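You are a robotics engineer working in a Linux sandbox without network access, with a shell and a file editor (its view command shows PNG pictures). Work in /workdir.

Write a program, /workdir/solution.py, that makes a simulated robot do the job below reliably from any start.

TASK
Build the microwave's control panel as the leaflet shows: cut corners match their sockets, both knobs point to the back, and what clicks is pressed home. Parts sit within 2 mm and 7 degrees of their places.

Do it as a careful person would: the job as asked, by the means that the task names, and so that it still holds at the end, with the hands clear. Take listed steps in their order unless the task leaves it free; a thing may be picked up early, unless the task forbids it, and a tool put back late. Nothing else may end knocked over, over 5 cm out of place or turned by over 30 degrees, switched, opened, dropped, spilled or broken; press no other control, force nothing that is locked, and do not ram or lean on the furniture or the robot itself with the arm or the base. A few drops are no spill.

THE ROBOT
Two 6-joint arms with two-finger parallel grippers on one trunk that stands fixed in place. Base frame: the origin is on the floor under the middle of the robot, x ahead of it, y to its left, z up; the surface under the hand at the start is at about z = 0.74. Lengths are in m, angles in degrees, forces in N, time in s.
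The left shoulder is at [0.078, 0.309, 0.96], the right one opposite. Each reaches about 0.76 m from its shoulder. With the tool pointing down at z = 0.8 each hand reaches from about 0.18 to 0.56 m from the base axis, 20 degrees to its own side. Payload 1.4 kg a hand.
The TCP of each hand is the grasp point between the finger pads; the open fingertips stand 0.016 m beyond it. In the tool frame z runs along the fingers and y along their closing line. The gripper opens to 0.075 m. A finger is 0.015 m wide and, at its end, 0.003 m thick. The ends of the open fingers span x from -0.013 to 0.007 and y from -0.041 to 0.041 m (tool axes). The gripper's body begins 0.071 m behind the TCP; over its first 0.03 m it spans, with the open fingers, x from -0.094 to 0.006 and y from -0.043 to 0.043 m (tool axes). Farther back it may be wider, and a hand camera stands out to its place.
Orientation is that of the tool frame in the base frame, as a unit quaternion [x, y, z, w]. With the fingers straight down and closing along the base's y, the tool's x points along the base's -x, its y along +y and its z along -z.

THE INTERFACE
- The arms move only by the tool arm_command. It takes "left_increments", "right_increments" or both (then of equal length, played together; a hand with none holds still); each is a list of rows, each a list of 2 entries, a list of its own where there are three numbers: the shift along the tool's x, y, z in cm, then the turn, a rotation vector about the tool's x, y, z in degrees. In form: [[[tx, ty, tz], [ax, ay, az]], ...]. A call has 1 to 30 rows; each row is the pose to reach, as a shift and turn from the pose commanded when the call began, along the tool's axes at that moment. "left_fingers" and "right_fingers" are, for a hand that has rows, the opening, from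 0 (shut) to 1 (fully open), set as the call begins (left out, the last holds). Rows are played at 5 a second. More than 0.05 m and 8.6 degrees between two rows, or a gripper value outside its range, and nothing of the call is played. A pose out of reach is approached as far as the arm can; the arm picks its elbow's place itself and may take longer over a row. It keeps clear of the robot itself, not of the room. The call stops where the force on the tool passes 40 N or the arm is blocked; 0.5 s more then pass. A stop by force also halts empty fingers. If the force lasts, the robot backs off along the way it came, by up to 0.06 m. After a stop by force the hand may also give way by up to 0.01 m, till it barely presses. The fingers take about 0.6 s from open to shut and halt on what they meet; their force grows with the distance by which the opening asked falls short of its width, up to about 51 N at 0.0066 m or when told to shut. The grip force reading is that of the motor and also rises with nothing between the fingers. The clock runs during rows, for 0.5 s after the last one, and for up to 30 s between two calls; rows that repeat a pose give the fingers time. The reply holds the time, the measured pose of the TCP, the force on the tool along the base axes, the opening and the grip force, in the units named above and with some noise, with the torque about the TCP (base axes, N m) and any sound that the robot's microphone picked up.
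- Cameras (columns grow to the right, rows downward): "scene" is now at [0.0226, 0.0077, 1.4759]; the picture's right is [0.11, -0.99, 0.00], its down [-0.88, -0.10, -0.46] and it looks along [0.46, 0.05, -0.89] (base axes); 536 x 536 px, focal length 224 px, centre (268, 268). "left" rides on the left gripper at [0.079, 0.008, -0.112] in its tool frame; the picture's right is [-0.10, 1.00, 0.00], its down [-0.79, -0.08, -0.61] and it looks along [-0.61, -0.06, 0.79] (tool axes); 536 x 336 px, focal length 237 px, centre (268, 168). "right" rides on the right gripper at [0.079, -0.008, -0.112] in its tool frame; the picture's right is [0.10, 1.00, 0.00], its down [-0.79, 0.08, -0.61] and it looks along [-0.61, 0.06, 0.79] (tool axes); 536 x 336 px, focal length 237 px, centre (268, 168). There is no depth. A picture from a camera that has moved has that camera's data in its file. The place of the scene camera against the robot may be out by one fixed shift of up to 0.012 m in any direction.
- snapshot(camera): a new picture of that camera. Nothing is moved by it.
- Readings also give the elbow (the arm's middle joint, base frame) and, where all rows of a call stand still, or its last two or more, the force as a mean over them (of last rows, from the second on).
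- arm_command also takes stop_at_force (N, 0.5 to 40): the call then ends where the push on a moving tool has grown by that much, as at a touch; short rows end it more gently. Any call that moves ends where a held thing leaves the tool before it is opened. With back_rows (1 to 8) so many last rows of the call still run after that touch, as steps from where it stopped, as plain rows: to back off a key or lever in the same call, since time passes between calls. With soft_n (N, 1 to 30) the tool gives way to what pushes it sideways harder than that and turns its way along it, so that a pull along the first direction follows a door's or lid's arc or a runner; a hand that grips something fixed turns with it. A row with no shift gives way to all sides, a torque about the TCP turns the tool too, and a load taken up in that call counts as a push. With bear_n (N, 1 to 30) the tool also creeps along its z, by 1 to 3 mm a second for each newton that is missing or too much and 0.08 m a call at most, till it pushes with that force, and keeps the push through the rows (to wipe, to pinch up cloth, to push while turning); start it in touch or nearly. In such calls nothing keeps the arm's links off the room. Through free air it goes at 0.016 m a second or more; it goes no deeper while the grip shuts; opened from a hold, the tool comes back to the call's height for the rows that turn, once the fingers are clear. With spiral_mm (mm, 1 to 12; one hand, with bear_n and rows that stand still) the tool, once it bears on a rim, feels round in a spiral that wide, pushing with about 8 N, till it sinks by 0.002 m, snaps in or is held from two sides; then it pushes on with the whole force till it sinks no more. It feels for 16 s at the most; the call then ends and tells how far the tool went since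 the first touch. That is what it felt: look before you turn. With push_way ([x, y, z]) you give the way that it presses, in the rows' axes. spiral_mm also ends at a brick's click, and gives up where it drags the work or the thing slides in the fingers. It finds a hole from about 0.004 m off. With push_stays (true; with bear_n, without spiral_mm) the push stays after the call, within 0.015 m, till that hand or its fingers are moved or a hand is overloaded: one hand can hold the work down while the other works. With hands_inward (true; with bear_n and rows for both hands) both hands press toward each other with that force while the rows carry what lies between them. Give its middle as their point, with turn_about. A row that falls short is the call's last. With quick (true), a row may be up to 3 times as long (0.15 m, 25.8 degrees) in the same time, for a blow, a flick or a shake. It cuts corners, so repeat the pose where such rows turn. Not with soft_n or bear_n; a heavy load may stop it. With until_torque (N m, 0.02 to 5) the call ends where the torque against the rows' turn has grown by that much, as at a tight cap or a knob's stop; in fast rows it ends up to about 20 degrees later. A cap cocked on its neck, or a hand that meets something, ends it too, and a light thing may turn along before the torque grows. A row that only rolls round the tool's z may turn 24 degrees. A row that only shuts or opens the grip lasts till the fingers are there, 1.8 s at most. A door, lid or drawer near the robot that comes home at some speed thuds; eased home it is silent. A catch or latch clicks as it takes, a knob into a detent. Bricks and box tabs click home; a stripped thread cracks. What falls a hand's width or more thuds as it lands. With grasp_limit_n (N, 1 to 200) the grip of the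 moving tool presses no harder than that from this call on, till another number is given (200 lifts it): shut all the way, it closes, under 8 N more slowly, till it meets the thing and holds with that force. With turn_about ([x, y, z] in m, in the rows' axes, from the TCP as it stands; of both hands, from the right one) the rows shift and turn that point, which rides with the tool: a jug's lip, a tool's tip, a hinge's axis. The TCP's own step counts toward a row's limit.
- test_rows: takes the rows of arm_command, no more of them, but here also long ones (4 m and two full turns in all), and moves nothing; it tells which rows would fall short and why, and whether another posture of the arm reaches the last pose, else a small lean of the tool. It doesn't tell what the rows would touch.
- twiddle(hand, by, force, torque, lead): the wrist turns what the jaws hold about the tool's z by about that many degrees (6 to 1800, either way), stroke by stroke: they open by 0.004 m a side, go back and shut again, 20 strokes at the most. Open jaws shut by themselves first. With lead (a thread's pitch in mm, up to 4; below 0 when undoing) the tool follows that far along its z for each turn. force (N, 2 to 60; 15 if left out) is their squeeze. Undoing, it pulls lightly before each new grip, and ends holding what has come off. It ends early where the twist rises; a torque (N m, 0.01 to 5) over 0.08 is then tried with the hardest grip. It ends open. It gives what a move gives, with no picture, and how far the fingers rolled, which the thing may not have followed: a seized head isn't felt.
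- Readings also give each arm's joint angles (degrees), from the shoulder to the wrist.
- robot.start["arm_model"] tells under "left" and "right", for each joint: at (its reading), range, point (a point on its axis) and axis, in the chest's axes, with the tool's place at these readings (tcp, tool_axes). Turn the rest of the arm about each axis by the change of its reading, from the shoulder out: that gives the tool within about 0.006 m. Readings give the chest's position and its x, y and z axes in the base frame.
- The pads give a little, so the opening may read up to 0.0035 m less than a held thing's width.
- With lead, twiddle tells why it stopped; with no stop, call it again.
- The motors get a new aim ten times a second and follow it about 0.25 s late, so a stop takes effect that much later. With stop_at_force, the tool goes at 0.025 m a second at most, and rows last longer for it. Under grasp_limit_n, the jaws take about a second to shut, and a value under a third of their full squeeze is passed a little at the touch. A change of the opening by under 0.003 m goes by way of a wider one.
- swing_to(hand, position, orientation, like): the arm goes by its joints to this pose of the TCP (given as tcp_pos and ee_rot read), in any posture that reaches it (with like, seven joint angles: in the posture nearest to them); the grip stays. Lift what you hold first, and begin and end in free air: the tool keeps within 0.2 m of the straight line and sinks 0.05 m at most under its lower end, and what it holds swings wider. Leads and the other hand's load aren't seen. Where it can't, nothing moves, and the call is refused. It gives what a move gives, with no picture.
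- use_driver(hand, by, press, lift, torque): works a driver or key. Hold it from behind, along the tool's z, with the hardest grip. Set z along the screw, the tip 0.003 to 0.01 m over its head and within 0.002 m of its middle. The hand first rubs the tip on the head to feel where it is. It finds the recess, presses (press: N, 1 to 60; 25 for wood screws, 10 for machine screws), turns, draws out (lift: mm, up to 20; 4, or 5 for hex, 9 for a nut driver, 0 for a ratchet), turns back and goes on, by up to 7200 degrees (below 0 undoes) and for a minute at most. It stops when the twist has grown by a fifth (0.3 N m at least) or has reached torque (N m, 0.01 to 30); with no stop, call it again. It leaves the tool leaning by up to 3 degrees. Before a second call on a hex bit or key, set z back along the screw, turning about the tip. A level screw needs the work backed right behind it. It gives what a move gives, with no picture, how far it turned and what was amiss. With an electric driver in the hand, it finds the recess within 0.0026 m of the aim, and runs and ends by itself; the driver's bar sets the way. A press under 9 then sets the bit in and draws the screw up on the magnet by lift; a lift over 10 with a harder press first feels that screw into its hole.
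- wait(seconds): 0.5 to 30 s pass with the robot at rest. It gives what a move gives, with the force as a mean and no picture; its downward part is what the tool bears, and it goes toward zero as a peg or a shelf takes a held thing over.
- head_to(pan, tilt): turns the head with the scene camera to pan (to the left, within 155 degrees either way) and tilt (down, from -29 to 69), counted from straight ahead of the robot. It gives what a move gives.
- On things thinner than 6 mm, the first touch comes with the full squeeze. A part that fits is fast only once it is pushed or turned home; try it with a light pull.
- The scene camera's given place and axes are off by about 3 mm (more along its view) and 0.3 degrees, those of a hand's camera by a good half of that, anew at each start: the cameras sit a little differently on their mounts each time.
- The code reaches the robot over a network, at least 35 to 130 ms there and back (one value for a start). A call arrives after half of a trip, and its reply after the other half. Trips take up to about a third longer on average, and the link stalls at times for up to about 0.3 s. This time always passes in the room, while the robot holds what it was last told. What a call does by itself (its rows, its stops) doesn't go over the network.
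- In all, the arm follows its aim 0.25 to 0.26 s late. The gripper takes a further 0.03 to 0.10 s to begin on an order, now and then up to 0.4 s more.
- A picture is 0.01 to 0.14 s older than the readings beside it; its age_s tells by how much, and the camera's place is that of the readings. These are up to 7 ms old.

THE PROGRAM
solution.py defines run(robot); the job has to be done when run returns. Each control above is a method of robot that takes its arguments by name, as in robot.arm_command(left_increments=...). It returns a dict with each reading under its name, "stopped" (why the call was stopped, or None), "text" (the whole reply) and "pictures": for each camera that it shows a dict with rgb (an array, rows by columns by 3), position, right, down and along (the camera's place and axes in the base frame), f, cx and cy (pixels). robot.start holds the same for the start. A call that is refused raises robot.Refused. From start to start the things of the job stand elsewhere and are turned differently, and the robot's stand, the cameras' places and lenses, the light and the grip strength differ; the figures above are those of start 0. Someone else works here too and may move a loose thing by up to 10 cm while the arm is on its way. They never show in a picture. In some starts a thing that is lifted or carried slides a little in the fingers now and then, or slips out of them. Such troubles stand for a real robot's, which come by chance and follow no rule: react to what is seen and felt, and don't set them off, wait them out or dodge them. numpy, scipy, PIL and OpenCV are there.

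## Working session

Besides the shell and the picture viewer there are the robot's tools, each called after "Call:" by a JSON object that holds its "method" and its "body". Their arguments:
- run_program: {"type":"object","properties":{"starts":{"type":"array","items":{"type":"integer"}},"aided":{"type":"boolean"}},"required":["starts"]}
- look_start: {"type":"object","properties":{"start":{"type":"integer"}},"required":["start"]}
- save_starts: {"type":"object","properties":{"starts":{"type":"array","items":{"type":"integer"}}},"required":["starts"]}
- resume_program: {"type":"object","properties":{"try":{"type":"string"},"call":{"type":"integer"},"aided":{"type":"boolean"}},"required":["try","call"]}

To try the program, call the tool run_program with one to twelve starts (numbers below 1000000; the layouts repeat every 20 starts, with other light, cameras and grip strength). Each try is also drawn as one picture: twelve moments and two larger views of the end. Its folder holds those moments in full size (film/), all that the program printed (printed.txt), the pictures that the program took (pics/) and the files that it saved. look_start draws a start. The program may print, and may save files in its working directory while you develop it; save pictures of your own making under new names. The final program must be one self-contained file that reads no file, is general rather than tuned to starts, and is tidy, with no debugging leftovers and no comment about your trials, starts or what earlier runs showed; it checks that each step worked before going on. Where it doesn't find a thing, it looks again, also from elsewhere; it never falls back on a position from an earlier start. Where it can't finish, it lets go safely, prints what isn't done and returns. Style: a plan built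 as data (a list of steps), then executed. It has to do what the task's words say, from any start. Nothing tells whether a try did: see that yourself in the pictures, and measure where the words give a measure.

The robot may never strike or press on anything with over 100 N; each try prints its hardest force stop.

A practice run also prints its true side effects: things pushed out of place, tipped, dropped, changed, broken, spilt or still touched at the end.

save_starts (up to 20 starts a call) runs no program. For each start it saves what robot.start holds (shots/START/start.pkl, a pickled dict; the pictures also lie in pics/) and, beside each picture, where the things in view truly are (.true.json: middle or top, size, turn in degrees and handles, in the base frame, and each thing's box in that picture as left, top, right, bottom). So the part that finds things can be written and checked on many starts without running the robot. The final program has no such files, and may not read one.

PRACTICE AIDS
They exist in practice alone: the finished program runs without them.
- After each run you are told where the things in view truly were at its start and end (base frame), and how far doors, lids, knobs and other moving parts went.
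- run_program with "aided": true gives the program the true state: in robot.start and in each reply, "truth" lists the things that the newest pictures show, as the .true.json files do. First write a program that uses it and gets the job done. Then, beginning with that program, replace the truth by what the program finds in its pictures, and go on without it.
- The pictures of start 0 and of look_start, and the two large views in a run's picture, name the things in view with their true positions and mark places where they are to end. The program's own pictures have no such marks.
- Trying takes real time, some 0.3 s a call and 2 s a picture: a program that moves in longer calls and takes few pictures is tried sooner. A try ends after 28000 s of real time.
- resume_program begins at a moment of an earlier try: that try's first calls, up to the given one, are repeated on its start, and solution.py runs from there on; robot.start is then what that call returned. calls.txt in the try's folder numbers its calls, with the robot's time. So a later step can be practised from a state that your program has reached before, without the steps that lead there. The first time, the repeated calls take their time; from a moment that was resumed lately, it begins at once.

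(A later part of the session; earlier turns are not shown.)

```bash
cd /workdir; cat src/g_*.py src/h_*.py
```

```text
# ---------------------------------------------------------------- finding things in pictures

WORK_AREA = np.array([[175.0, -640.0], [815.0, 640.0]])


class Colours:
    """Sorts the pixels that show the free table, or something on it, by how they differ from the table around them.

    A white sheet that runs out over the table's back edge is the leaflet, and is left out.
    """

    def __init__(self, view, hidden):
        self.view = view
        grid = np.stack(np.meshgrid(*(np.arange(n, dtype='f4') for n in view.size)), -1)
        ground = view.ground(grid, 15.0)[..., :2]
        self.open = ((ground > WORK_AREA[0]) & (ground < WORK_AREA[1])).all(-1) & ~view.cover(view.blockers + hidden, 3)
        soft = cv2.GaussianBlur(view.tone, (0, 0), 0.7)
        bluish = self.open & (soft[..., 1] < np.percentile(soft[self.open][:, 1] if self.open.any() else 0, 30) + 0.1)
        usual = np.median(soft[bluish], 0) if bluish.any() else tone(RGB[0])
        plain = (self.open & (np.abs(soft - usual) < [0.6, 0.12, 0.06]).all(-1)).astype('f4')[..., None]
        table = ((cv2.blur(soft * plain, (61, 61)) + 0.03 * usual) / (cv2.blur(plain, (61, 61))[..., None] + 0.03))
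        light, warm, green = np.moveaxis(soft - table, -1, 0)
        neutral = (warm < 0.4) & (np.abs(green) < 0.3)
        classes = dict(red=green < -0.25, green=green > 0.42, warm=(warm > 0.36) & (green > -0.25) & (green < 0.3),
                       blue=warm < -0.25, white=neutral & (warm > 0.1) & (light > 0.03),
                       dark=neutral & (light < -0.1) & ((warm > 0.11) | (light < -0.75)))
        for contour in cv2.findContours((classes['white'] & self.open).astype('u1'), cv2.RETR_EXTERNAL, cv2.CHAIN_APPROX_NONE)[0]:
            if (ground[contour[:, 0, 1], contour[:, 0, 0], 0] > WORK_AREA[1, 0] - 12).sum() > 40:
                self.open = cv2.drawContours(self.open.astype('u1'), [contour], 0, 0, cv2.FILLED) > 0
        self.classes = {name: mask & self.open for name, mask in classes.items()}
        self.filled = self.open & (np.any(list(classes.values()), 0) | (warm > 0.12))
        across_fuse = cv2.morphologyEx(self.classes['warm'].astype('u1'), cv2.MORPH_CLOSE, np.ones((11, 11), 'u1')) > 0
        self.classes['warm'] |= across_fuse & self.open & (self.filled | (light > 0.1))

    def blobs(self, colour):
        """The pixels of each patch of that colour, with its holes filled."""
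        mask = cv2.morphologyEx(self.classes[colour].astype('u1'), cv2.MORPH_OPEN, np.ones((2, 2), 'u1'), anchor=(0, 0))
        mask = cv2.morphologyEx(mask, cv2.MORPH_CLOSE, np.ones((3, 3), 'u1'))
        for contour in cv2.findContours(mask, cv2.RETR_EXTERNAL, cv2.CHAIN_APPROX_SIMPLE)[0]:
            if cv2.contourArea(contour) > 14:
                patch = cv2.drawContours(np.zeros_like(mask), [contour], 0, 1, cv2.FILLED)
                yield np.argwhere(patch)[:, ::-1].astype(float)

    def agreement(self, kind, pose, blob=None):
        """The share of the part's outline that is in the open, and how well that share is filled; with a blob, by that alone and with bare table round it."""
        outline = self.view.cover([(kind.shape, inv(self.view.pose) @ pose)])
        uv = self.view.pixel(apply(pose, kind.shape.corners))
        seen = outline & self.open
        shown = seen.sum() / max(1, outline.sum()) * self.view.inside(uv, 0).mean()
        if not seen.any():
            return 0.0, 0.0
        inner = cv2.erode(seen.astype('u1'), np.ones((3, 3), 'u1')) > 0
        match = self.filled[inner if inner.any() else seen].mean()
        if blob is not None:
            near, far = (cv2.dilate(outline.astype('u1'), np.ones((n, n), 'u1')) > 0 for n in (5, 9))
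            fringe = far & ~near & self.open
            match *= near[blob[:, 1].astype(int), blob[:, 0].astype(int)].mean() * (1 - (self.filled & fringe).sum() / max(1, fringe.sum()))
        return shown, match


def best_placings(colours, kind, poses, shifts):
    """For each pose, its shift along the table at which the picture changes colour most as the part's edges would make it."""
    view, found = colours.view, []
    scale = np.array([0.7, 1.2, 1.2], 'f4')
    blur = max(0.8, 1.0 * view.focus / np.linalg.norm(poses[0][:3, 3] - view.pose[:3, 3]))
    soft = cv2.GaussianBlur(np.dstack([view.tone, colours.open.astype('f4')]), (0, 0), blur * 0.7)
    for pose in poses:
        edges = Edges(view, kind.shape, inv(view.pose) @ pose, margin=-400)
        chosen = np.flatnonzero(edges.painted)
        chosen = chosen[::len(chosen) // 130 + 1]
        if len(chosen) < 8:
            continue
        paints, normal = edges.paints[:, chosen], edges.normal[chosen]
        way = unit((tone(RGB)[paints[1]] - tone(RGB)[paints[0]]) * scale) * scale
        uv = view.project(edges.P[chosen] + (shifts @ view.pose[:3, :3])[:, None])
        after, before = sample(soft, uv + blur * normal), sample(soft, uv - blur * normal)
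        step = np.tanh(((after - before)[..., :3] * way).sum(2) / 0.25)
        score = np.where(view.inside(uv) & (np.minimum(after, before)[..., 3] > 0.9), step - 0.15, 0).mean(1)
        found.append((score.max(), frame(shifts[score.argmax()]) @ pose))
    return [pose for _, pose in sorted(found, key=lambda entry: -entry[0])]


def refit(view, kind, pose, blockers=(), reaches=(3, 2)):
    """Fits a part that stands level, near that pose and at its height."""
    prior = knowledge(4, 4, 0.4, 0.2, 0.2, 8)
    fit = fit_edges(view, kind.shape, inv(view.pose) @ pose, prior, blockers, reaches)
    if kind in KNOBS:
        fit = fit_edges(view, kind.shape, by_pointer(view, kind, fit.pose), prior, blockers, reaches)
        fit.pose = by_pointer(view, kind, fit.pose, 10)
    fit.pose = view.pose @ fit.pose
    return fit


def by_pointer(view, kind, T, within=180):
    """A knob's pose before the camera, turned along the dark line on its top; the line need not quite meet the middle."""
    line = np.array([(0, share * kind.size[0], kind.size[2]) for share in np.linspace(0.17, 0.42, 14)])

    def darkness(poses):
        left, middle, right = (sample(view.tone, view.project(apply(poses, line + [x, 0, 0])))[..., 0] for x in (-2, 0, 2))
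        return np.minimum(left, right) - middle, (left + right) / 2 - middle

    turned = T @ frame(yaw=np.arange(-within, within, 2.0))
    T = turned[np.median(darkness(turned)[0], 1).argmax()]
    yaws, offsets, _ = lattice(np.arange(-9, 9, 0.5), np.arange(-1.5, 1.51, 0.1), [0]).T
    score = darkness(T @ frame(yaw=yaws) @ frame(np.outer(offsets, [1, 0, 0])))[1].mean(1)
    weights = np.exp(60 * score / max(score.max(), 0.05) - 0.5 * (offsets / 0.5) ** 2)
    return T @ frame(yaw=weights @ yaws / weights.sum())


def recognise(view, kind, pose, blockers=()):
    """Fits a part near a known pose by its edges alone, as glare can wash out its colour, and tries which way round it lies."""
    edges = Edges(view, kind.shape, inv(view.pose) @ pose, view.blockers + list(blockers))
    if len(edges.uv) < 12:
        return Fit(pose, None, 0.0, 0)
    shifts = lattice(np.arange(-12, 12.1, 1.0), np.arange(-12, 12.1, 1.0), [0])
    uv = view.project(edges.P + (shifts @ view.pose[:3, :3])[:, None])
    soft = cv2.GaussianBlur(view.tone, (0, 0), 0.8)
    score = np.tanh(np.linalg.norm(sample(soft, uv + 1.2 * edges.normal) - sample(soft, uv - 1.2 * edges.normal), axis=2) / 0.25).mean(1)
    starts = [pose, *frame(shifts[score.argmax()]) @ pose @ frame(yaw=np.array([0, -7, 7] if kind is not FASCIA else [0]))]
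    best = max((refit(view, kind, start, blockers, (4, 3, 2)) for start in starts), key=lambda fit: fit.support)
    if kind in KNOBS:
        return best
    others = [refit(view, kind, best.pose @ frame(yaw=yaw), blockers) for yaw in range(90, int(kind.period), 90)]
    note('  recognise', kind.name, gap(pose, best.pose), best.support, [o.support for o in others])  #D
    return max([best, *others], key=lambda fit: fit.support + 0.02 * (fit is best))


def match(colours, kind, blob, height=0.0):
    """The best reading of a blob as a part of that kind standing at that height, or None."""
    view = colours.view
    waist = height + 0.6 * min(kind.size[2], 22)
    points = view.ground(blob, waist)
    middle = np.r_[points[:, :2].mean(0), height]
    outline = np.argwhere(view.cover([(kind.shape, inv(view.pose) @ frame(middle))]))[:, ::-1]
    if not len(outline) or not (0.05 if kind is FASCIA else 0.22) < len(blob) / len(outline) < (4 if kind in (FASCIA, FUSE) else 2.3):
        return None
    middle[:2] += (middle[:2] - view.ground(outline, waist)[:, :2].mean(0)).clip(-6, 6)
    sight = middle - view.pose[:3, 3]
    axis = np.degrees(np.arctan2(sight[1], sight[0]))
    along, across, yaws = np.arange(-16, 11, 2.0), np.arange(-7.5, 8, 1.5), np.arange(0, kind.period, 360 if kind.round else 12)
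    if kind is FASCIA:
        values, vectors = np.linalg.eigh(np.cov(points[:, :2].T))
        if values[1] < 15 ** 2:
            return None
        axis = np.degrees(np.arctan2(*vectors[::-1, 1]))
        (x, y), sides, angle = cv2.minAreaRect(points[:, :2].astype('f4'))
        axis = angle + 90 * round(wrap(axis - angle, 180) / 90)
        spare = max(15, 175 - max(sides) / 2)
        middle, along, across = np.array([x, y, height]), np.arange(-spare, spare, 3), np.arange(-15, 16, 2.5)
        yaws = np.add.outer([0, 180], [-3, -1.5, 0, 1.5, 3]).ravel() + axis
    shifts = apply(frame(yaw=axis), [(x, y, 0) for x in along for y in across])
    best = None
    for pose in best_placings(colours, kind, frame(middle, yaw=yaws), shifts)[:3]:
        fit = refit(view, kind, pose)
        shown, agreement = colours.agreement(kind, fit.pose, blob)
        score = fit.support * agreement * min(1, shown / (0.45 if kind is FASCIA else 0.8))
        if best is None or score > best.score:
            best = Thing(kind, fit.pose, score, np.linalg.norm(fit.pose[:3, 3] - view.pose[:3, 3]))
    return best


class Bench:
    """What is known of the table: the arms' calibration, the board's place and the parts."""

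    def __init__(self, robot):
        self.robot, self.sounds = robot, []
        self.arms = [Arm(robot, side, self.sounds) for side in ('left', 'right')]
        self.board, self.board_sigmas, self.covariance = None, (30, 30, 5), None
        self.things, self.missed = [], {}
        self.rng = np.random.default_rng(0)

    def loose(self):
        return [thing for thing in self.things if not thing.fitted and all(arm.held is not thing for arm in self.arms)]

    def lacks(self, kind):
        """How many parts of that kind are still to be fitted."""
        return 1 + (kind is SWITCH) - sum(thing.kind is kind for thing in self.things if thing not in self.loose())

    def forget(self, thing, near):
        """Strikes a thing off the list, noting where to look for it."""
        self.things.remove(thing)
        self.missed[thing.kind] = near

    def place_of(self, thing):
        return next((arm.pose @ arm.in_hand for arm in self.arms if arm.held is thing), thing.pose)

    def in_the_way(self, view, things):
        return [(thing.kind.shape, inv(view.pose) @ self.place_of(thing)) for thing in things]

    def around(self, view, thing):
        """What may hide some of a thing in that view: the board and the thing's neighbours."""
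        place = self.place_of(thing)
        others = [other for other in self.things if other is not thing and apart(self.place_of(other), place) < 90 + other.kind.size[0] / 2]
        return self.in_the_way(view, others) + [(shape, inv(view.pose) @ self.board) for shape in (BOARD, CLIPS) if apart(place, self.board) < 200]

    def look(self, arm, anchor=True, learn=True):
        """A picture from that arm's camera, posed by the board where it shows and else by the arm's readings."""
        picture = self.robot.snapshot(camera=arm.side)
        trace_truth(picture)  #D
        hand = inv(arm.mount)
        view = View(picture['pictures'][arm.side], arm.pose @ arm.mount, [(fingers(arm.opening), hand), (palm(arm.opening), hand)])
        if self.board is None:
            self.board = self.spot_board(view)
        view.anchored = anchor and self.board is not None and self.anchor(arm, view, learn)
        view.to_arm = arm.pose @ arm.mount @ inv(view.pose)
        if not any(other.sightings for other in self.arms):
            self.board = None
        trace_view(self, arm, view)  #D
        return view

    def find_mount(self, arm):
        """Corrects the camera's given place on the hand by where it sees the fingers."""
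        picture = self.robot.snapshot(camera=arm.side)['pictures'][arm.side]
        DBG['calls'] += 1  #D
        hand, shape = inv(arm.given_mount), fingers(arm.opening, 1.5)
        view = View(picture, arm.pose @ arm.given_mount, [(palm(arm.opening), hand)])
        prior = carry_over(hand).T @ knowledge(1.5, 1.5, 3, 0.2, 0.2, 0.2) @ carry_over(hand)
        near = search_edges(view, shape, hand, np.linalg.inv(prior), self.rng)
        fit = fit_edges(view, shape, near, prior, reaches=(5, 3, 2.5), expected=hand, by_paint=True)
        note('mount', arm.side, gap(arm.given_mount, inv(fit.pose)), fit.support)  #D
        if fit.support > 0.55:
            arm.given_mount = inv(fit.pose)
        return fit.support > 0.55

    @staticmethod
    def spot_board(view):
        """A first guess at the board's place, from a green patch of its size."""
        green = cv2.morphologyEx((view.tone[..., 2] > 0.3).astype('u1'), cv2.MORPH_CLOSE, np.ones((7, 7), 'u1'))
        for contour in sorted(cv2.findContours(green, cv2.RETR_EXTERNAL, cv2.CHAIN_APPROX_NONE)[0], key=cv2.contourArea)[:-4:-1]:
            (x, y), sides, angle = cv2.minAreaRect(view.ground(contour[:, 0], BOARD_TOP)[:, :2].astype('f4'))
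            if 260 < max(sides) < 400 and 35 < min(sides) < 110:
                return frame([x, y, BOARD_TOP], yaw=wrap(angle + 90 * (sides[1] > sides[0]) + 90, 180) - 90)
        return None

    def doubt(self, arm):
        """The covariance of a nudge of the arm's camera, as its calibration has it."""
        first = len(ERROR_SIGMAS) * self.arms.index(arm)
        own = slice(first, first + len(ERROR_SIGMAS))
        spread = np.diag(ERROR_SIGMAS ** 2) if self.covariance is None else self.covariance[own, own]
        J = gap(arm.pose @ arm.mount, arm.camera_for(arm.q, arm.aim, arm.errors + 1e-3 * np.eye(len(ERROR_SIGMAS)))) / 1e-3
        return 2 * J.T @ spread @ J + np.diag([1, 1, 1, 0.25, 0.25, 0.25]) ** 2

    def anchor(self, arm, view, learn):
        T = inv(view.pose) @ self.board
        lids = [thing for thing in self.things if thing.fitted and thing.kind is FASCIA]
        shape = PANEL if lids else BOARD
        blockers = self.in_the_way(view, [thing for thing in self.things if thing not in lids and apart(self.place_of(thing), self.board) < 260])
        edges = Edges(view, shape, T, view.blockers + blockers)
        if len(edges.uv) < 100 or np.median(edges.P[:, 2]) > 400:
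            return False
        across = carry_over(inv(T))
        spread = across @ self.doubt(arm) @ across.T
        if not any(other.sightings for other in self.arms):
            spread = np.diag([12, 12, 15, 4, 4, 3]) ** 2
        elif not arm.sightings:
            spread += np.diag([15, 15, 0, 0, 0, 3]) ** 2
        vague = np.median((edges.J @ spread * edges.J).sum(1)) > 2.5 ** 2
        for attempt in range(5 if vague else 2):
            near = search_edges(view, shape, T, spread * (1 if vague else 4), self.rng, blockers) if vague or attempt else T
            fit = fit_edges(view, shape, near, np.linalg.inv(spread), blockers, (4, 3, 2.5) if vague else (4, 2.5), T, True)
            if fit.support > (0.55 if vague or attempt else 0.45):
                break
        else:
            note('no anchor', arm.side, fit.support, fit.count)  #D
            return False
        note('anchor', arm.side, len(arm.sightings), attempt, fit.support, fit.count, gap(arm.pose, self.board @ inv(fit.pose) @ inv(arm.mount)))  #D
        if learn and not lids and (not arm.sightings or np.abs(arm.q - arm.sightings[-1][0]).max() > 6):
            across = carry_over(fit.pose)
            spread = across @ np.linalg.inv(fit.information + 1e-3 * np.eye(6)) @ across.T + np.diag([0.3, 0.3, 0.3, 0.1, 0.1, 0.1]) ** 2
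            arm.sightings.append((arm.q, arm.aim, inv(fit.pose), np.linalg.inv(np.linalg.cholesky(spread))))
            del arm.sightings[12:-30]
            self.board, self.covariance = calibrate(self.arms, self.board, self.board_sigmas, 4 if len(arm.sightings) < 6 else 1)
        view.pose = self.board @ inv(fit.pose)
        return True

    def colours(self, view):
        busy = [thing for thing in self.things if thing not in self.loose()]
        T = inv(view.pose) @ self.board
        return Colours(view, [(BOARD, T), (BOLT_TABS, T)] + self.in_the_way(view, busy))

    def survey(self, view):
        """Brings the list of loose things up to date."""
        colours = self.colours(view)
        eye = view.pose[:3, 3]
        for thing in self.loose():
            if not self.lacks(thing.kind):
                thing.score = min(thing.score, 0.3)
            if np.linalg.norm(thing.pose[:3, 3] - eye) < 1.3 * max(thing.distance, 300):
                shown, filled = colours.agreement(thing.kind, thing.pose)
                if shown > (0.3 if thing.kind is FASCIA else 0.7) and filled < (0.6 if thing.kind is FASCIA else 0.2):
                    note('gone', thing.kind.name, thing.pose[:2, 3])  #D
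                    self.forget(thing, thing.pose)
        known, found = self.loose(), []
        for colour in colours.classes:
            for blob in colours.blobs(colour):
                spot = frame(view.ground(blob.mean(0), 10.0))
                distance = np.linalg.norm(spot[:3, 3] - eye)
                there = [thing for thing in known if covers(thing, spot, 8)]
                if distance > 560 or any(thing.score > 0.72 and thing.distance < 1.35 * distance for thing in there):
                    continue
                readings = [match(colours, kind, blob) for kind in KINDS if kind.colour == colour and self.lacks(kind)]
                best = max(filter(None, readings), key=lambda thing: thing.score, default=None)
                if best is not None and best.score > 0.42:
                    note('  saw', best.kind.name, best.pose[:2, 3], yaw_of(best.pose), best.distance, [r.score for r in readings if r])  #D
                    found.append(best)
        found.sort(key=lambda thing: -thing.score * thing.kind.size[:2].prod() ** 0.2)
        kept = []
        for thing in found:
            if not any(clash(thing, other) for other in kept) and self.enter(thing):
                kept.append(thing)
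                if thing.kind is BLOCK:
                    kept += self.find_fuse(view, thing)
        return colours

    def enter(self, new):
        """Takes a sighting into the list, unless a better one stands in its place."""
        rivals = [thing for thing in self.loose() if clash(thing, new)]
        if any(worth(thing) > worth(new) for thing in rivals):
            return False
        self.things = [thing for thing in self.things if thing not in rivals] + [new]
        return True

    def find_fuse(self, view, block):
        fit = refit(view, FUSE, level(block.pose, block.pose[2, 3] + GROOVE))
        note('  fuse', fit.support, gap(block.pose, fit.pose))  #D
        self.things = [thing for thing in self.things if thing.fitted or thing.kind is not FUSE or apart(thing.pose, block.pose) > 30
                       or thing not in self.loose()]
        if fit.support < 0.45 or not self.lacks(FUSE):
            return []
        self.things.append(Thing(FUSE, fit.pose, block.score, block.distance))
        return self.things[-1:]


def worth(thing):
    return thing.score * thing.kind.size[:2].prod() ** 0.15 / max(thing.distance, 200) ** 0.7


def covers(thing, spot, margin):
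    return (np.abs((inv(thing.pose) @ spot)[:2, 3]) < thing.kind.size[:2] / 2 + margin).all()


def clash(a, b):
    if {a.kind, b.kind} == {FUSE, BLOCK} and abs(a.pose[2, 3] - b.pose[2, 3]) > GROOVE / 2:
        return False
    return covers(a, b.pose, b.kind.size[:2].min() / 2 - 3) and covers(b, a.pose, a.kind.size[:2].max() / 2)\
        or covers(b, a.pose, a.kind.size[:2].min() / 2 - 3) and covers(a, b.pose, b.kind.size[:2].max() / 2)


# ---------------------------------------------------------------- planning moves

CELL, GRID_CORNER, GRID_SIZE = 1.0, np.array([0.0, -800.0]), (900, 1600)
TRUNK = Shape([prism(span(-200, 150, -420, 420), 0, 170, 'black')], 0)


class Terrain:
    """The height of what stands on the table, each thing widened by a margin."""

    def __init__(self, board, placed, margin=4.0):
        self.heights = np.zeros(GRID_SIZE, 'f4')
        solids = [apply(T, np.vstack(solid[:2])) for shape, T in [(TRUNK, np.eye(4)), *placed] + ([] if board is None else
                  [(BOARD, board), (CLIPS, board), (BOLT_TABS, board)]) for solid in shape.solids]
        for corners in sorted(solids, key=lambda corners: corners[:, 2].max()):
            outline = (corners[:, None, :2] + disc(2 * margin, corners=8)).reshape(-1, 2)
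            cells = np.round((outline - GRID_CORNER)[:, ::-1] / CELL * 8).astype('i4')
            cv2.fillConvexPoly(self.heights, cv2.convexHull(cells), float(corners[:, 2].max()), shift=3)

    def under(self, points):
        cells = np.round((points[..., :2] - GRID_CORNER) / CELL).astype(int).clip(0, np.array(GRID_SIZE) - 1)
        return self.heights[cells[..., 0], cells[..., 1]]

    def clearance(self, T, points):
        """How far the points of a body at these poses stay above the things, or above the bare table."""
        world = apply(T, points)
        return (world[..., 2] - self.under(world)).min(-1)


def lattice(*axes):
    return np.stack(np.meshgrid(*axes), -1).reshape(-1, 3).astype(float)


HAND_POINTS = np.vstack([lattice([74, 86, 98], [-20, 0, 20], [-106, -134]), lattice([10, 30, 50], [-8, 8], [-108]),
                         lattice([-100, -70, -40, -15, 8], [-46, -23, 0, 23, 46], [-64]), lattice([-75, -12], [-30, 30], [-150, -220])])
FINGER_POINTS = np.array([(x, y, z) for z, back, front, thick in ((16, -7, 5, 3.3), (8, -12, 5.5, 4.3), (0, -17, 6, 5.3), (-14, -26, 7, 7),
                          (-26, -41, 7, 12), (-38, -56, 7, 17), (-52, -73, 7, 22))
                          for x in (back, (back + front) / 2, front) for y in (0, thick)], float)
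PAD = np.array([(x, 0, z) for z in range(16, 0, -1) for x in np.linspace(-7 - 0.62 * (16 - z), 4.6, 12)])


def finger_points(opening):
    half = FINGER_POINTS + [0, opening / 2, 0]
    return np.vstack([half, half * [1, -1, 1]])


def hand_points(opening):
    return np.vstack([HAND_POINTS, finger_points(opening)])


def foot_points(kind):
    width, depth = kind.size[:2]
    return lattice(np.linspace(-width / 2, width / 2, int(width / 11) + 2), np.linspace(-depth / 2, depth / 2, int(depth / 11) + 2), [0])


def travel(arm, goal, terrain, opening=None, headroom=22.0):
    """Goes to a pose by the joints, raised wherever the hand or its load would come near something."""
    if arm.leeway(goal) < -4:
        raise Trouble(f'the {arm.side} arm does not reach there')
    ends = np.array([arm.joints, arm.joints_at(goal)])
    count = int(np.abs(ends[1] - ends[0]).max() / 1.0) + 2
    path = np.linspace(*ends, count)
    points = hand_points(arm.opening) if opening is None else np.vstack([hand_points(arm.opening), hand_points(opening)])
    if arm.held is not None:
        points = np.vstack([points, apply(arm.in_hand, foot_points(arm.held.kind))])
    points = (points[:, None] + [(0, 0, 0), (7, 7, 0), (-7, -7, 0), (7, -7, 0), (-7, 7, 0)]).reshape(-1, 3)
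    poses = arm.pose_at(path)
    along = np.r_[0, np.cumsum(np.linalg.norm(np.diff(apply(poses, points[::20]), axis=0), axis=2).max(1))]
    wanted = np.minimum(headroom, 4 + 0.5 * np.minimum(along, along[-1] - along))
    lift = np.zeros(count)
    for _ in range(3):
        lift += np.maximum(0, wanted - terrain.clearance(arm.pose_at(lifted(path, lift)), points))
        lift = (lift - 0.4 * np.maximum(0, np.abs(along - along[:, None]) - 25)).max(1).clip(0, 160)
    path = np.vstack([lifted(path, lift), ends[1]])
    if not arm.allows(path[np.linspace(0, count, 9).astype(int)[1:]]):
        raise Trouble(f'the {arm.side} arm has no clear way there')
    arm.follow(path, opening)


def lifted(joints, height):
    """The joint angles with the hand raised by about that height from the shoulder, keeping its direction."""
    reach = UPPER_ARM * np.sin(np.radians(joints[:, 1])) + FOREARM * np.sin(np.radians(joints[:, 1] + joints[:, 2] - FOREARM_BEND))
    angle = np.degrees(height / np.maximum(reach, 150))
    joints = joints + np.outer(angle, [0, -1, 0, 1, 0, 0])
    joints[:, 3] = np.minimum(joints[:, 3], JOINT_HIGH[3] - 5)
    return joints
```

```bash
cd /workdir; cat src/i_*.py src/j_*.py
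```

```text
# ---------------------------------------------------------------- choosing grips and places to change grip

PITCHES = (-20, -6, 8, 16, 23, 30, 37, 43, 48, 53)
SPOTS = lattice(np.arange(250, 680, 40), np.arange(-440, 441, 40), [0])
HOP = 1.0


def grasp(grip, pitch):
    """The tool pose, in the part's frame, with the pads about the grip's point and the fingertips at their height."""
    R = pointing(grip.heading, pitch)
    pad = PAD @ R.T
    lowest = pad[:, 2].min()
    middle = pad[pad[:, 2] < lowest + 6].mean(0)
    return frame([grip.x - middle[0], -middle[1], grip.tip - lowest], R)


def strain(arm, T, opening, terrain):
    """What it costs to have the hand at these poses; infinite where it is out of reach or would touch something."""
    cost = np.full(len(T), np.inf)
    index = np.flatnonzero(arm.leeway(T) > 3)
    T = T[index]
    leeway = np.minimum(arm.leeway(T), arm.leeway(raised(T, 30)) + 3)
    body = terrain.clearance(T, HAND_POINTS)
    pitch = np.degrees(np.arcsin(-T[:, 2, 0]))
    cramped = np.maximum(0, 230 - apart(T @ frame(-WRIST_TO_TCP), arm.root)) / 100
    clear = (leeway > 3) & (body > 3) & (terrain.clearance(T, finger_points(opening)) > 0)
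    cost[index[clear]] = (((pitch - 19) / 42) ** 2 + np.maximum(0, 1 - leeway / 18) + np.maximum(0, 1 - body / 20) + cramped)[clear]
    return cost


@dataclass(eq=False)
class Hold:
    """A way to hold a part: the arm, the tool's pose in the part's frame, the grip and the cost of going on from there."""
    arm: Arm
    tool: np.ndarray
    grip: Grip
    onward: float = np.inf


class Ground:
    """The table as it is for one part: what else stands there, and the spots where the part could be set down."""

    def __init__(self, bench, kind, others):
        self.kind = kind
        self.table, self.sockets, self.room = (Terrain(bench.board, others, margin) for margin in (3.0, 0.5, 16.0))

    def free_spots(self):
        spots = frame(SPOTS[:, None], yaw=np.arange(0, self.kind.period, 30)).reshape(-1, 4, 4)
        feet = apply(spots, foot_points(self.kind))
        return spots[((self.room.under(feet) == 0) & (feet[..., 0] > 215) & (feet[..., 0] < 710) & (np.abs(feet[..., 1]) < 520)).all(1)]

    def staging(self, hold, spots):
        return strain(hold.arm, spots @ hold.tool, min(hold.grip.width + 0.9 * hold.grip.room, FULL_OPENING), self.table)

    def hidden(self, pose, camera):
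        """Whether something stands between the camera and the part."""
        line = np.linspace(apply(pose, [0, 0, 0.7 * min(self.kind.size[2], 22)]), camera[:3, 3], 40)
        return (line[:, 2] < self.sockets.under(line)).any()

    def rests(self, hold, origin, spots=None, onward=0.0):
        """The best spots to set the held part down: cost, pose and that it is no seat."""
        spots = self.free_spots() if spots is None else spots
        costs = self.staging(hold, spots) + onward + apart(spots, origin) / 1000
        return [(costs[i], spots[i], False) for i in np.argsort(costs)[:12] if np.isfinite(costs[i])]


class Routes(Ground):
    """The cheapest ways to bring a part to one of its seats, setting it down on the table to change grip where that helps."""

    def __init__(self, bench, kind, others, seats):
        super().__init__(bench, kind, others)
        self.seats, self.spots, self.from_spot = seats, None, None
        self.holds = [Hold(arm, grasp(grip, pitch), grip) for arm in bench.arms for grip in kind.grips for pitch in PITCHES]
        for hold in self.holds:
            hold.onward = self.seating(hold).min()

    def seating(self, hold):
        tools = self.seats @ hold.tool
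        room, price = (11, 3.0) if self.kind in KEYS else (7, 0.0 if self.kind is FUSE else 1.4)
        tight = self.table.clearance(tools, finger_points(hold.grip.width + room)) < 0
        return 1.5 * strain(hold.arm, tools, hold.grip.width + 2.5, self.sockets) + price * tight

    def widen(self):
        """Adds the ways that lead over the table. Tells whether that is news."""
        if self.spots is not None:
            return False
        self.spots = self.free_spots()
        costs = np.array([self.staging(hold, self.spots) for hold in self.holds])
        onward = np.array([hold.onward for hold in self.holds])
        for _ in range(4):
            self.from_spot = (costs + onward[:, None]).min(0) + HOP * (3 if self.kind is FUSE else 1)
            onward = np.minimum(onward, (costs + self.from_spot).min(1, initial=np.inf))
        for hold, cost in zip(self.holds, onward):
            hold.onward = cost
        return True

    def picks(self, pose):
        """Ways to take the part up, the best first: cost, hold and opening. Fingers set askew turn the part as they shut."""
        found = []
        skews = np.array([0.0] if self.kind in (FUSE, FASCIA) or self.kind.round else [0, -10, 10, -20, 20, -32, 32])
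        for hold in self.holds:
            for room, price in ((1, 0), (0.7, 0.3), (0.45, 0.8)) if np.isfinite(hold.onward) else ():
                openings = np.minimum(hold.grip.width + room * hold.grip.room + 0.3 * np.abs(skews), FULL_OPENING)
                for skew, opening in zip(skews, openings):
                    tool = frame(yaw=skew) @ hold.tool
                    if hold.arm.leeway(pose @ tool) > 3:
                        cost = strain(hold.arm, (pose @ tool)[None], opening, self.table)[0] + price + (abs(skew) / 9) ** 1.3
                        cost += 0.7 * self.hidden(pose, pose @ tool @ hold.arm.given_mount)
                        found.append((cost + hold.onward, Hold(hold.arm, tool, hold.grip), opening))
        found = sorted((entry for entry in found if np.isfinite(entry[0])), key=lambda entry: entry[0])
        return self.picks(pose) if (not found or found[0][0] > HOP + 0.3) and self.widen() else found

    def puts(self, hold, origin):
        """Where to take the held part, the best first: cost, pose and whether that is a seat."""
        found = [(cost, pose, True) for cost, pose in zip(self.seating(hold), self.seats) if np.isfinite(cost)]
        if not found or min(entry[0] for entry in found) > HOP + 0.6:
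            self.widen()
            found += self.rests(hold, origin, self.spots, self.from_spot)
        return sorted(found, key=lambda entry: entry[0])


# ---------------------------------------------------------------- looking about

CALIBRATION_VIEWS = ((0, -10, 15, 230, 33), (30, -45, 10, 200, 30), (60, 25, 22, 190, 40), (80, 0, 0, 200, 22), (10, -15, 38, 180, 58),
                     (-10, -85, 22, 180, 45), (70, 0, 5, 290, 42), (90, 50, 20, 170, 42))
SURVEY_VIEWS = ((45, 5, 95, 70, 0, 0), (15, 40, 70, 60, 0, 90), (5, 20, 110, 40, -30, 90), (-25, 40, 70, 50, 0, 90), (-35, 10, 120, 50, -30, 90),
                (-50, 0, 100, 75, 0, 0), (-35, 30, 90, 80, 0, -30), (-15, 40, 80, 60, 30, -90), (-25, 40, 70, 50, -30, -60),
                (-15, 40, 70, 50, -30, -60), (-5, 40, 70, 40, -30, -30), (0, 10, 85, 80, 0, 0))


def placed(things):
    return [(thing.kind.shape, thing.pose) for thing in things]


def terrain_of(bench, margin=4.0):
    held = [arm.held for arm in bench.arms]
    return Terrain(bench.board, placed(thing for thing in bench.things if thing not in held), margin)


def park(bench, arm):
    home = np.array([48 * arm.outward, 0, 100, 65, 0, 0.0])
    if np.abs(arm.joints - home).max() > 6:
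        travel(arm, arm.pose_at(home), terrain_of(bench), headroom=50)


def make_way(bench, arm):
    for other in bench.arms:
        if other is not arm:
            park(bench, other)


def viewpoint(arm, target, heading, pitch, distance, lean):
    """The tool pose whose camera sees the target from that distance, on a line that leans so far from the vertical."""
    R = pointing(heading, pitch)
    eye = target + distance * (turn(2, heading) @ turn(1, -lean))[:, 2]
    return frame(eye - R @ arm.mount[:3, 3], R)


def take_bearings(bench):
    """Finds the board and calibrates both arms on it."""
    for arm in bench.arms:
        bench.find_mount(arm)
        park(bench, arm)
    for arm in bench.arms:
        s = arm.outward
        for y, heading in ((30, -10), (-60, -25), (120, 0)):
            if bench.board is None:
                travel(arm, viewpoint(arm, np.array([520, s * y, 0]), s * heading, 15, 290, 32), terrain_of(bench))
                bench.look(arm)
        for y, heading, pitch, distance, lean in CALIBRATION_VIEWS:
            target = apply(bench.board, [-s * y, 0, 0])
            for more in range(0, 30, 5):
                T = viewpoint(arm, target, s * heading, pitch + more, distance, min(lean + more, 60))
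                if arm.leeway(T) > 8:
                    travel(arm, T, terrain_of(bench), headroom=70)
                    bench.look(arm)
                    break
        park(bench, arm)
    bench.board_sigmas = (0.01, 0.01, 0.001)


def look_around(bench, stray=0.0, wanted=lambda: False):
    """Surveys the whole table, or until something that is wanted shows; stray varies the views by some degrees."""
    for arm in bench.arms:
        make_way(bench, arm)
        for joints in SURVEY_VIEWS:
            joints = (joints + bench.rng.uniform(-stray, stray, 6) * [1, 0, 0, 0.3, 0.5, 2]) * arm.outward ** np.array([1, 0, 0, 0, 1, 1])
            travel(arm, arm.pose_at(joints), terrain_of(bench), FULL_OPENING, headroom=70)
            bench.survey(bench.look(arm))
            if wanted():
                return


def views_of(bench, spot, distance, swings):
    """Yields views of a spot from that distance, swung round it by these angles, with the arm that gets there best."""
    arm = min(bench.arms, key=lambda arm: apart(arm.root, spot) + 0.5 * apart(arm.pose, spot))
    make_way(bench, arm)
    toward = np.degrees(np.arctan2(*(spot - arm.root)[1::-1, 3]))
    terrain = terrain_of(bench)
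    for swing in swings:
        poses = (viewpoint(arm, spot[:3, 3], toward + swing, pitch, distance, pitch + 18) for pitch in (15, 25, 35, 0, 45, -15))
        pose = next((pose for pose in poses if arm.leeway(pose) > 5 and terrain.clearance(pose, hand_points(FULL_OPENING)) > 15
                     and reachable(arm, pose, 0)), None)
        if pose is not None:
            travel(arm, pose, terrain, FULL_OPENING, headroom=40)
            yield bench.look(arm, learn=False)


# ---------------------------------------------------------------- taking up and setting down

HOVER = 45.0


def spread(*sigmas):
    return np.diag(np.array(sigmas, float) ** 2)


def along_sight(eye, pose, sigma):
    """The covariance of a shift of the pose along the line of sight."""
    ray = np.r_[unit(apply(inv(pose), eye)), 0, 0, 0]
    return sigma ** 2 * np.outer(ray, ray)


def refine(view, camera, kind, pose, doubt, blockers=(), blur=0.6):
    """Updates a part's pose and its covariance from a picture taken at that camera pose; its size there may be off by blur pixels.

    Also gives the fit's support, which is not a number where too little of the part shows.
    """
    T = inv(camera) @ pose
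    size_bias = along_sight(camera[:3, 3], pose, blur * T[2, 3] ** 2 / (view.focus * kind.size[:2].mean()))
    prior = np.linalg.inv(doubt)
    fit = fit_edges(view, kind.shape, T, prior, blockers, bias=size_bias + spread(0.05, 0.05, 0.05, 0.5, 0.5, 0.1))
    if kind in KNOBS:
        fit.pose = by_pointer(view, kind, fit.pose, 24)
    return camera @ fit.pose, np.linalg.inv(prior + fit.information), fit.support if fit.count > 30 else np.nan


def nearest_turn(kind, pose, like):
    """The same placing of a symmetric part, turned to be closest to another."""
    angle = yaw_of(like) - yaw_of(pose)
    return pose @ frame(yaw=angle - wrap(angle, kind.period))


def reachable(arm, T, height):
    path = np.vstack([np.linspace(arm.joints, arm.joints_at(raised(T, height + 60)), 5)[1:], arm.joints_at(raised(T, np.array([height, 0]))),
                      arm.joints_at(frame([-8, 0, -6]) @ T)])
    return arm.allows(path)


def rise(arm, height):
    """Lifts the hand straight up, or as nearly so as the arm reaches."""
    T = raised(arm.pose, height)
    if arm.leeway(T) > 0:
        arm.glide(T, learn=False)
    else:
        arm.follow(lifted(arm.joints[None], np.array([height])), pace=0.6, learn=False)
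    if height > 20:
        arm.realign()


def inspect(bench, arm, thing):
    """Looks at a loose part from close by, and returns the view if it lies as known."""
    kind, view = thing.kind, bench.look(arm)
    if thing.askew:
        pose, _, support = refine(view, view.pose, kind, thing.pose, spread(1.5, 1.5, 1.5, 4, 4, 4), bench.around(view, thing))
    else:
        fit = recognise(view, kind, thing.pose, bench.around(view, thing))
        pose, support = nearest_turn(kind, fit.pose, thing.pose), fit.support
    note('  inspect', pose[:3, 3], yaw_of(pose), support, truth_at(pose, 25))  #D
    if not support > 0.6:
        bench.forget(thing, thing.pose)
        bench.survey(view)
        raise Trouble(f'the {kind.name} is not where it was')
    before, thing.pose, thing.score, thing.distance = thing.pose, pose, support, 200
    if abs(gap(before, pose)[5]) > 12:
        raise Trouble(f'the {kind.name} lies another way round')
    return view


def pick(bench, thing, choices):
    """Takes a part up in the first of these ways that the robot allows, and returns the hold as it turned out."""
    kind = thing.kind
    for cost, hold, opening in choices[:12]:
        make_way(bench, hold.arm)
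        if reachable(hold.arm, thing.pose @ hold.tool, HOVER):
            break
    else:
        raise Trouble(f'no hand can take the {kind.name}')
    arm = hold.arm
    note('PICK', kind.name, thing.pose[:2, 3], yaw_of(thing.pose), arm.side, 'cost', cost, 'width', hold.grip.width, 'opening', opening, 'pitch', np.degrees(np.arcsin(-hold.tool[2, 0])), 'heading', wrap(yaw_of(thing.pose @ hold.tool) - 180))  #D
    travel(arm, raised(thing.pose @ hold.tool, HOVER), terrain_of(bench), opening)
    view = inspect(bench, arm, thing)
    doubt = along_sight(view.pose[:3, 3], thing.pose, 1.0 if view.anchored else 2.0) + spread(0.5, 0.5, 0.3, 0.6, 0.6, 2)
    pose = view.to_arm @ thing.pose

    def tool():
        return (pose if thing.askew else level(pose, pose[2, 3])) @ hold.tool

    def follow_up(motion):
        view = bench.look(arm, anchor=False)
        new, new_doubt, support = refine(view, view.pose, kind, pose, doubt + motion, bench.around(view, thing))
        note('  track', gap(pose, new), support, 'z', new[2, 3], 'tool', gap(new @ hold.tool, arm.pose))  #D
        if support < 0.4:
            raise Trouble(f'lost sight of the {kind.name}')
        return new, new_doubt

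    arm.settle(raised(tool(), 14), 2.5, 4)
    pose, doubt = follow_up(spread(0.5, 0.5, 0.3, 0.1, 0.1, 0.3))
    for _ in range(3):
        arm.settle(tool(), 1.8, 1.1)
        pose, doubt = follow_up(spread(0.4, 0.4, 0.25, 0.1, 0.1, 0.3))
        miss = arm.pose[:3, 3] - (pose @ hold.tool)[:3, 3]
        if np.hypot(*miss[:2]) < 2.5 and abs(miss[2]) < 1.5:
            break
    arm.grip(0)
    note('  gripped', arm.opening, arm.reply[f'{arm.side}_grasp_force'])  #D
    if abs(arm.opening + 1.3 - hold.grip.width) > 3.5:
        raise Trouble(f'the fingers missed the {kind.name}')
    arm.held, arm.in_hand = thing, pinched(kind, hold.grip, inv(arm.pose) @ pose)
    arm.hand_doubt = in_pads(arm, np.eye(4), 0.8, 0.3, 0.8, 0.4, 1.0, 0.4) + doubt * np.outer(*2 * [[1, 1, 1, 0, 0, 0]])
    arm.hand_doubt[5, 5] += 25 * kind.round
    arm.hand_doubt[2, 2] -= 0.55
    thing.askew = False
    check_hold(bench, arm, bench.look(arm, anchor=False), 0.6)
    rise(arm, 25)
    check_hold(bench, arm, bench.look(arm, anchor=False), 0.6)
    return Hold(arm, inv(arm.in_hand), hold.grip)


def pinched(kind, grip, in_hand):
    """Where shutting fingers leave a part: midway between the pads, with the sides that they meet flat against them."""
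    centre = frame([grip.x, 0, grip.tip + 3])
    T = in_hand @ centre
    across = T[1, :3] * [1, 1, 0]
    across = T[:3, :3] @ unit(across if kind.round else np.round(across))
    axis = np.cross(across, [0, 1, 0])
    return frame(T[:3, 3] * [1, 0, 1], rot(unit(axis) * np.degrees(np.arcsin(np.linalg.norm(axis)))) @ T[:3, :3]) @ inv(centre)


def in_pads(arm, axes, *sigmas):
    """The covariance of the held part's pose for these spreads of a shift and turn between the pads, along axes of the tool."""
    across = carry_over(inv(arm.in_hand) @ frame([0, 0, 11]) @ axes)
    return across @ spread(*sigmas) @ across.T


def check_hold(bench, arm, view, blur=2.5):
    """Measures anew how the part sits in the hand; it may have slid down, or turned about the line between the pads."""
    kind, blockers = arm.held.kind, bench.around(view, arm.held)
    if arm.opening < 3:
        raise Trouble(f'the {kind.name} slipped out')
    plumb = frame(R=turn(1, np.degrees(np.arctan2(-arm.pose[2, 0], -arm.pose[2, 2]))))
    doubt = arm.hand_doubt + in_pads(arm, plumb, 0.12, 0.08, 0.5, 0.05, 0.6, 0.05) + spread(0, 0, 0, 0, 0, kind.round)
    best = refine(view, arm.mount, kind, arm.in_hand, doubt, blockers, blur)
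    if best[2] < 0.62:
        doubt = doubt + in_pads(arm, plumb, 0.7, 0.1, 2, 0.1, 3, 0.1)
        pads = frame([0, 0, 11]) @ plumb
        others = [refine(view, arm.mount, kind, pads @ nudge([0, 0, drop, 0, swing, 0]) @ inv(pads) @ arm.in_hand, doubt, blockers)
                  for drop in (0, 3, -3, 6, 10) for swing in (0, -7, 7, -15, 15, -25, 25)]
        best = max([best, *others], key=lambda found: np.nan_to_num(found[2]) + 0.23 * (found is best))
    note('  in hand', gap(arm.in_hand, best[0]), best[2], 'opening', arm.opening)  #D
    if np.abs(gap(arm.in_hand, best[0]) / [1, 1, 1, 3, 3, 3]).max() > 1.2: note('NOTE slid', np.round(gap(arm.in_hand, best[0])), best[2])  #D
    if best[2] < 0.42:
        raise Trouble(f'the {kind.name} has shifted in the fingers')
    arm.in_hand, arm.hand_doubt = best[:2]


def let_go(bench, hold, pose):
    """Opens the fingers halfway to whatever stands beside them and rises straight up, leaving the part at that pose."""
    arm, terrain = hold.arm, terrain_of(bench, margin=0.3)
    tool = raised(pose @ inv(arm.in_hand), 2)
    free = next((more for more in range(2, 28) if terrain.clearance(tool, finger_points(hold.grip.width + more)) < 0), 28)
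    arm.relax()
    arm.held.pose, arm.held = pose, None
    arm.grip(min(hold.grip.width + np.clip(free / 2, 4, 0.7 * hold.grip.room), FULL_OPENING))
    rise(arm, 32)


def put(bench, hold, spot):
    """Sets the held part down on the table."""
    arm = hold.arm
    note('PUT', spot[:2, 3], yaw_of(spot))  #D
    travel(arm, raised(spot, 20) @ inv(arm.in_hand), terrain_of(bench))
    view = bench.look(arm)
    check_hold(bench, arm, view)
    down = view.to_arm @ spot @ inv(arm.in_hand)
    arm.work([(3, raised(down, 4), 0 * UP), (3, raised(down, -2), 0 * UP), (3, raised(down, -2), -2 * UP)], foot_of(hold))
    note('  down', gap(view.to_arm @ spot, arm.pose @ arm.in_hand))  #D
    let_go(bench, hold, level(inv(view.to_arm) @ arm.pose @ arm.in_hand))


def foot_of(hold):
    """The point of the held part's foot that lies under the fingers, in the tool's frame."""
    return apply(hold.arm.in_hand, [hold.grip.x, 0, 0])
```

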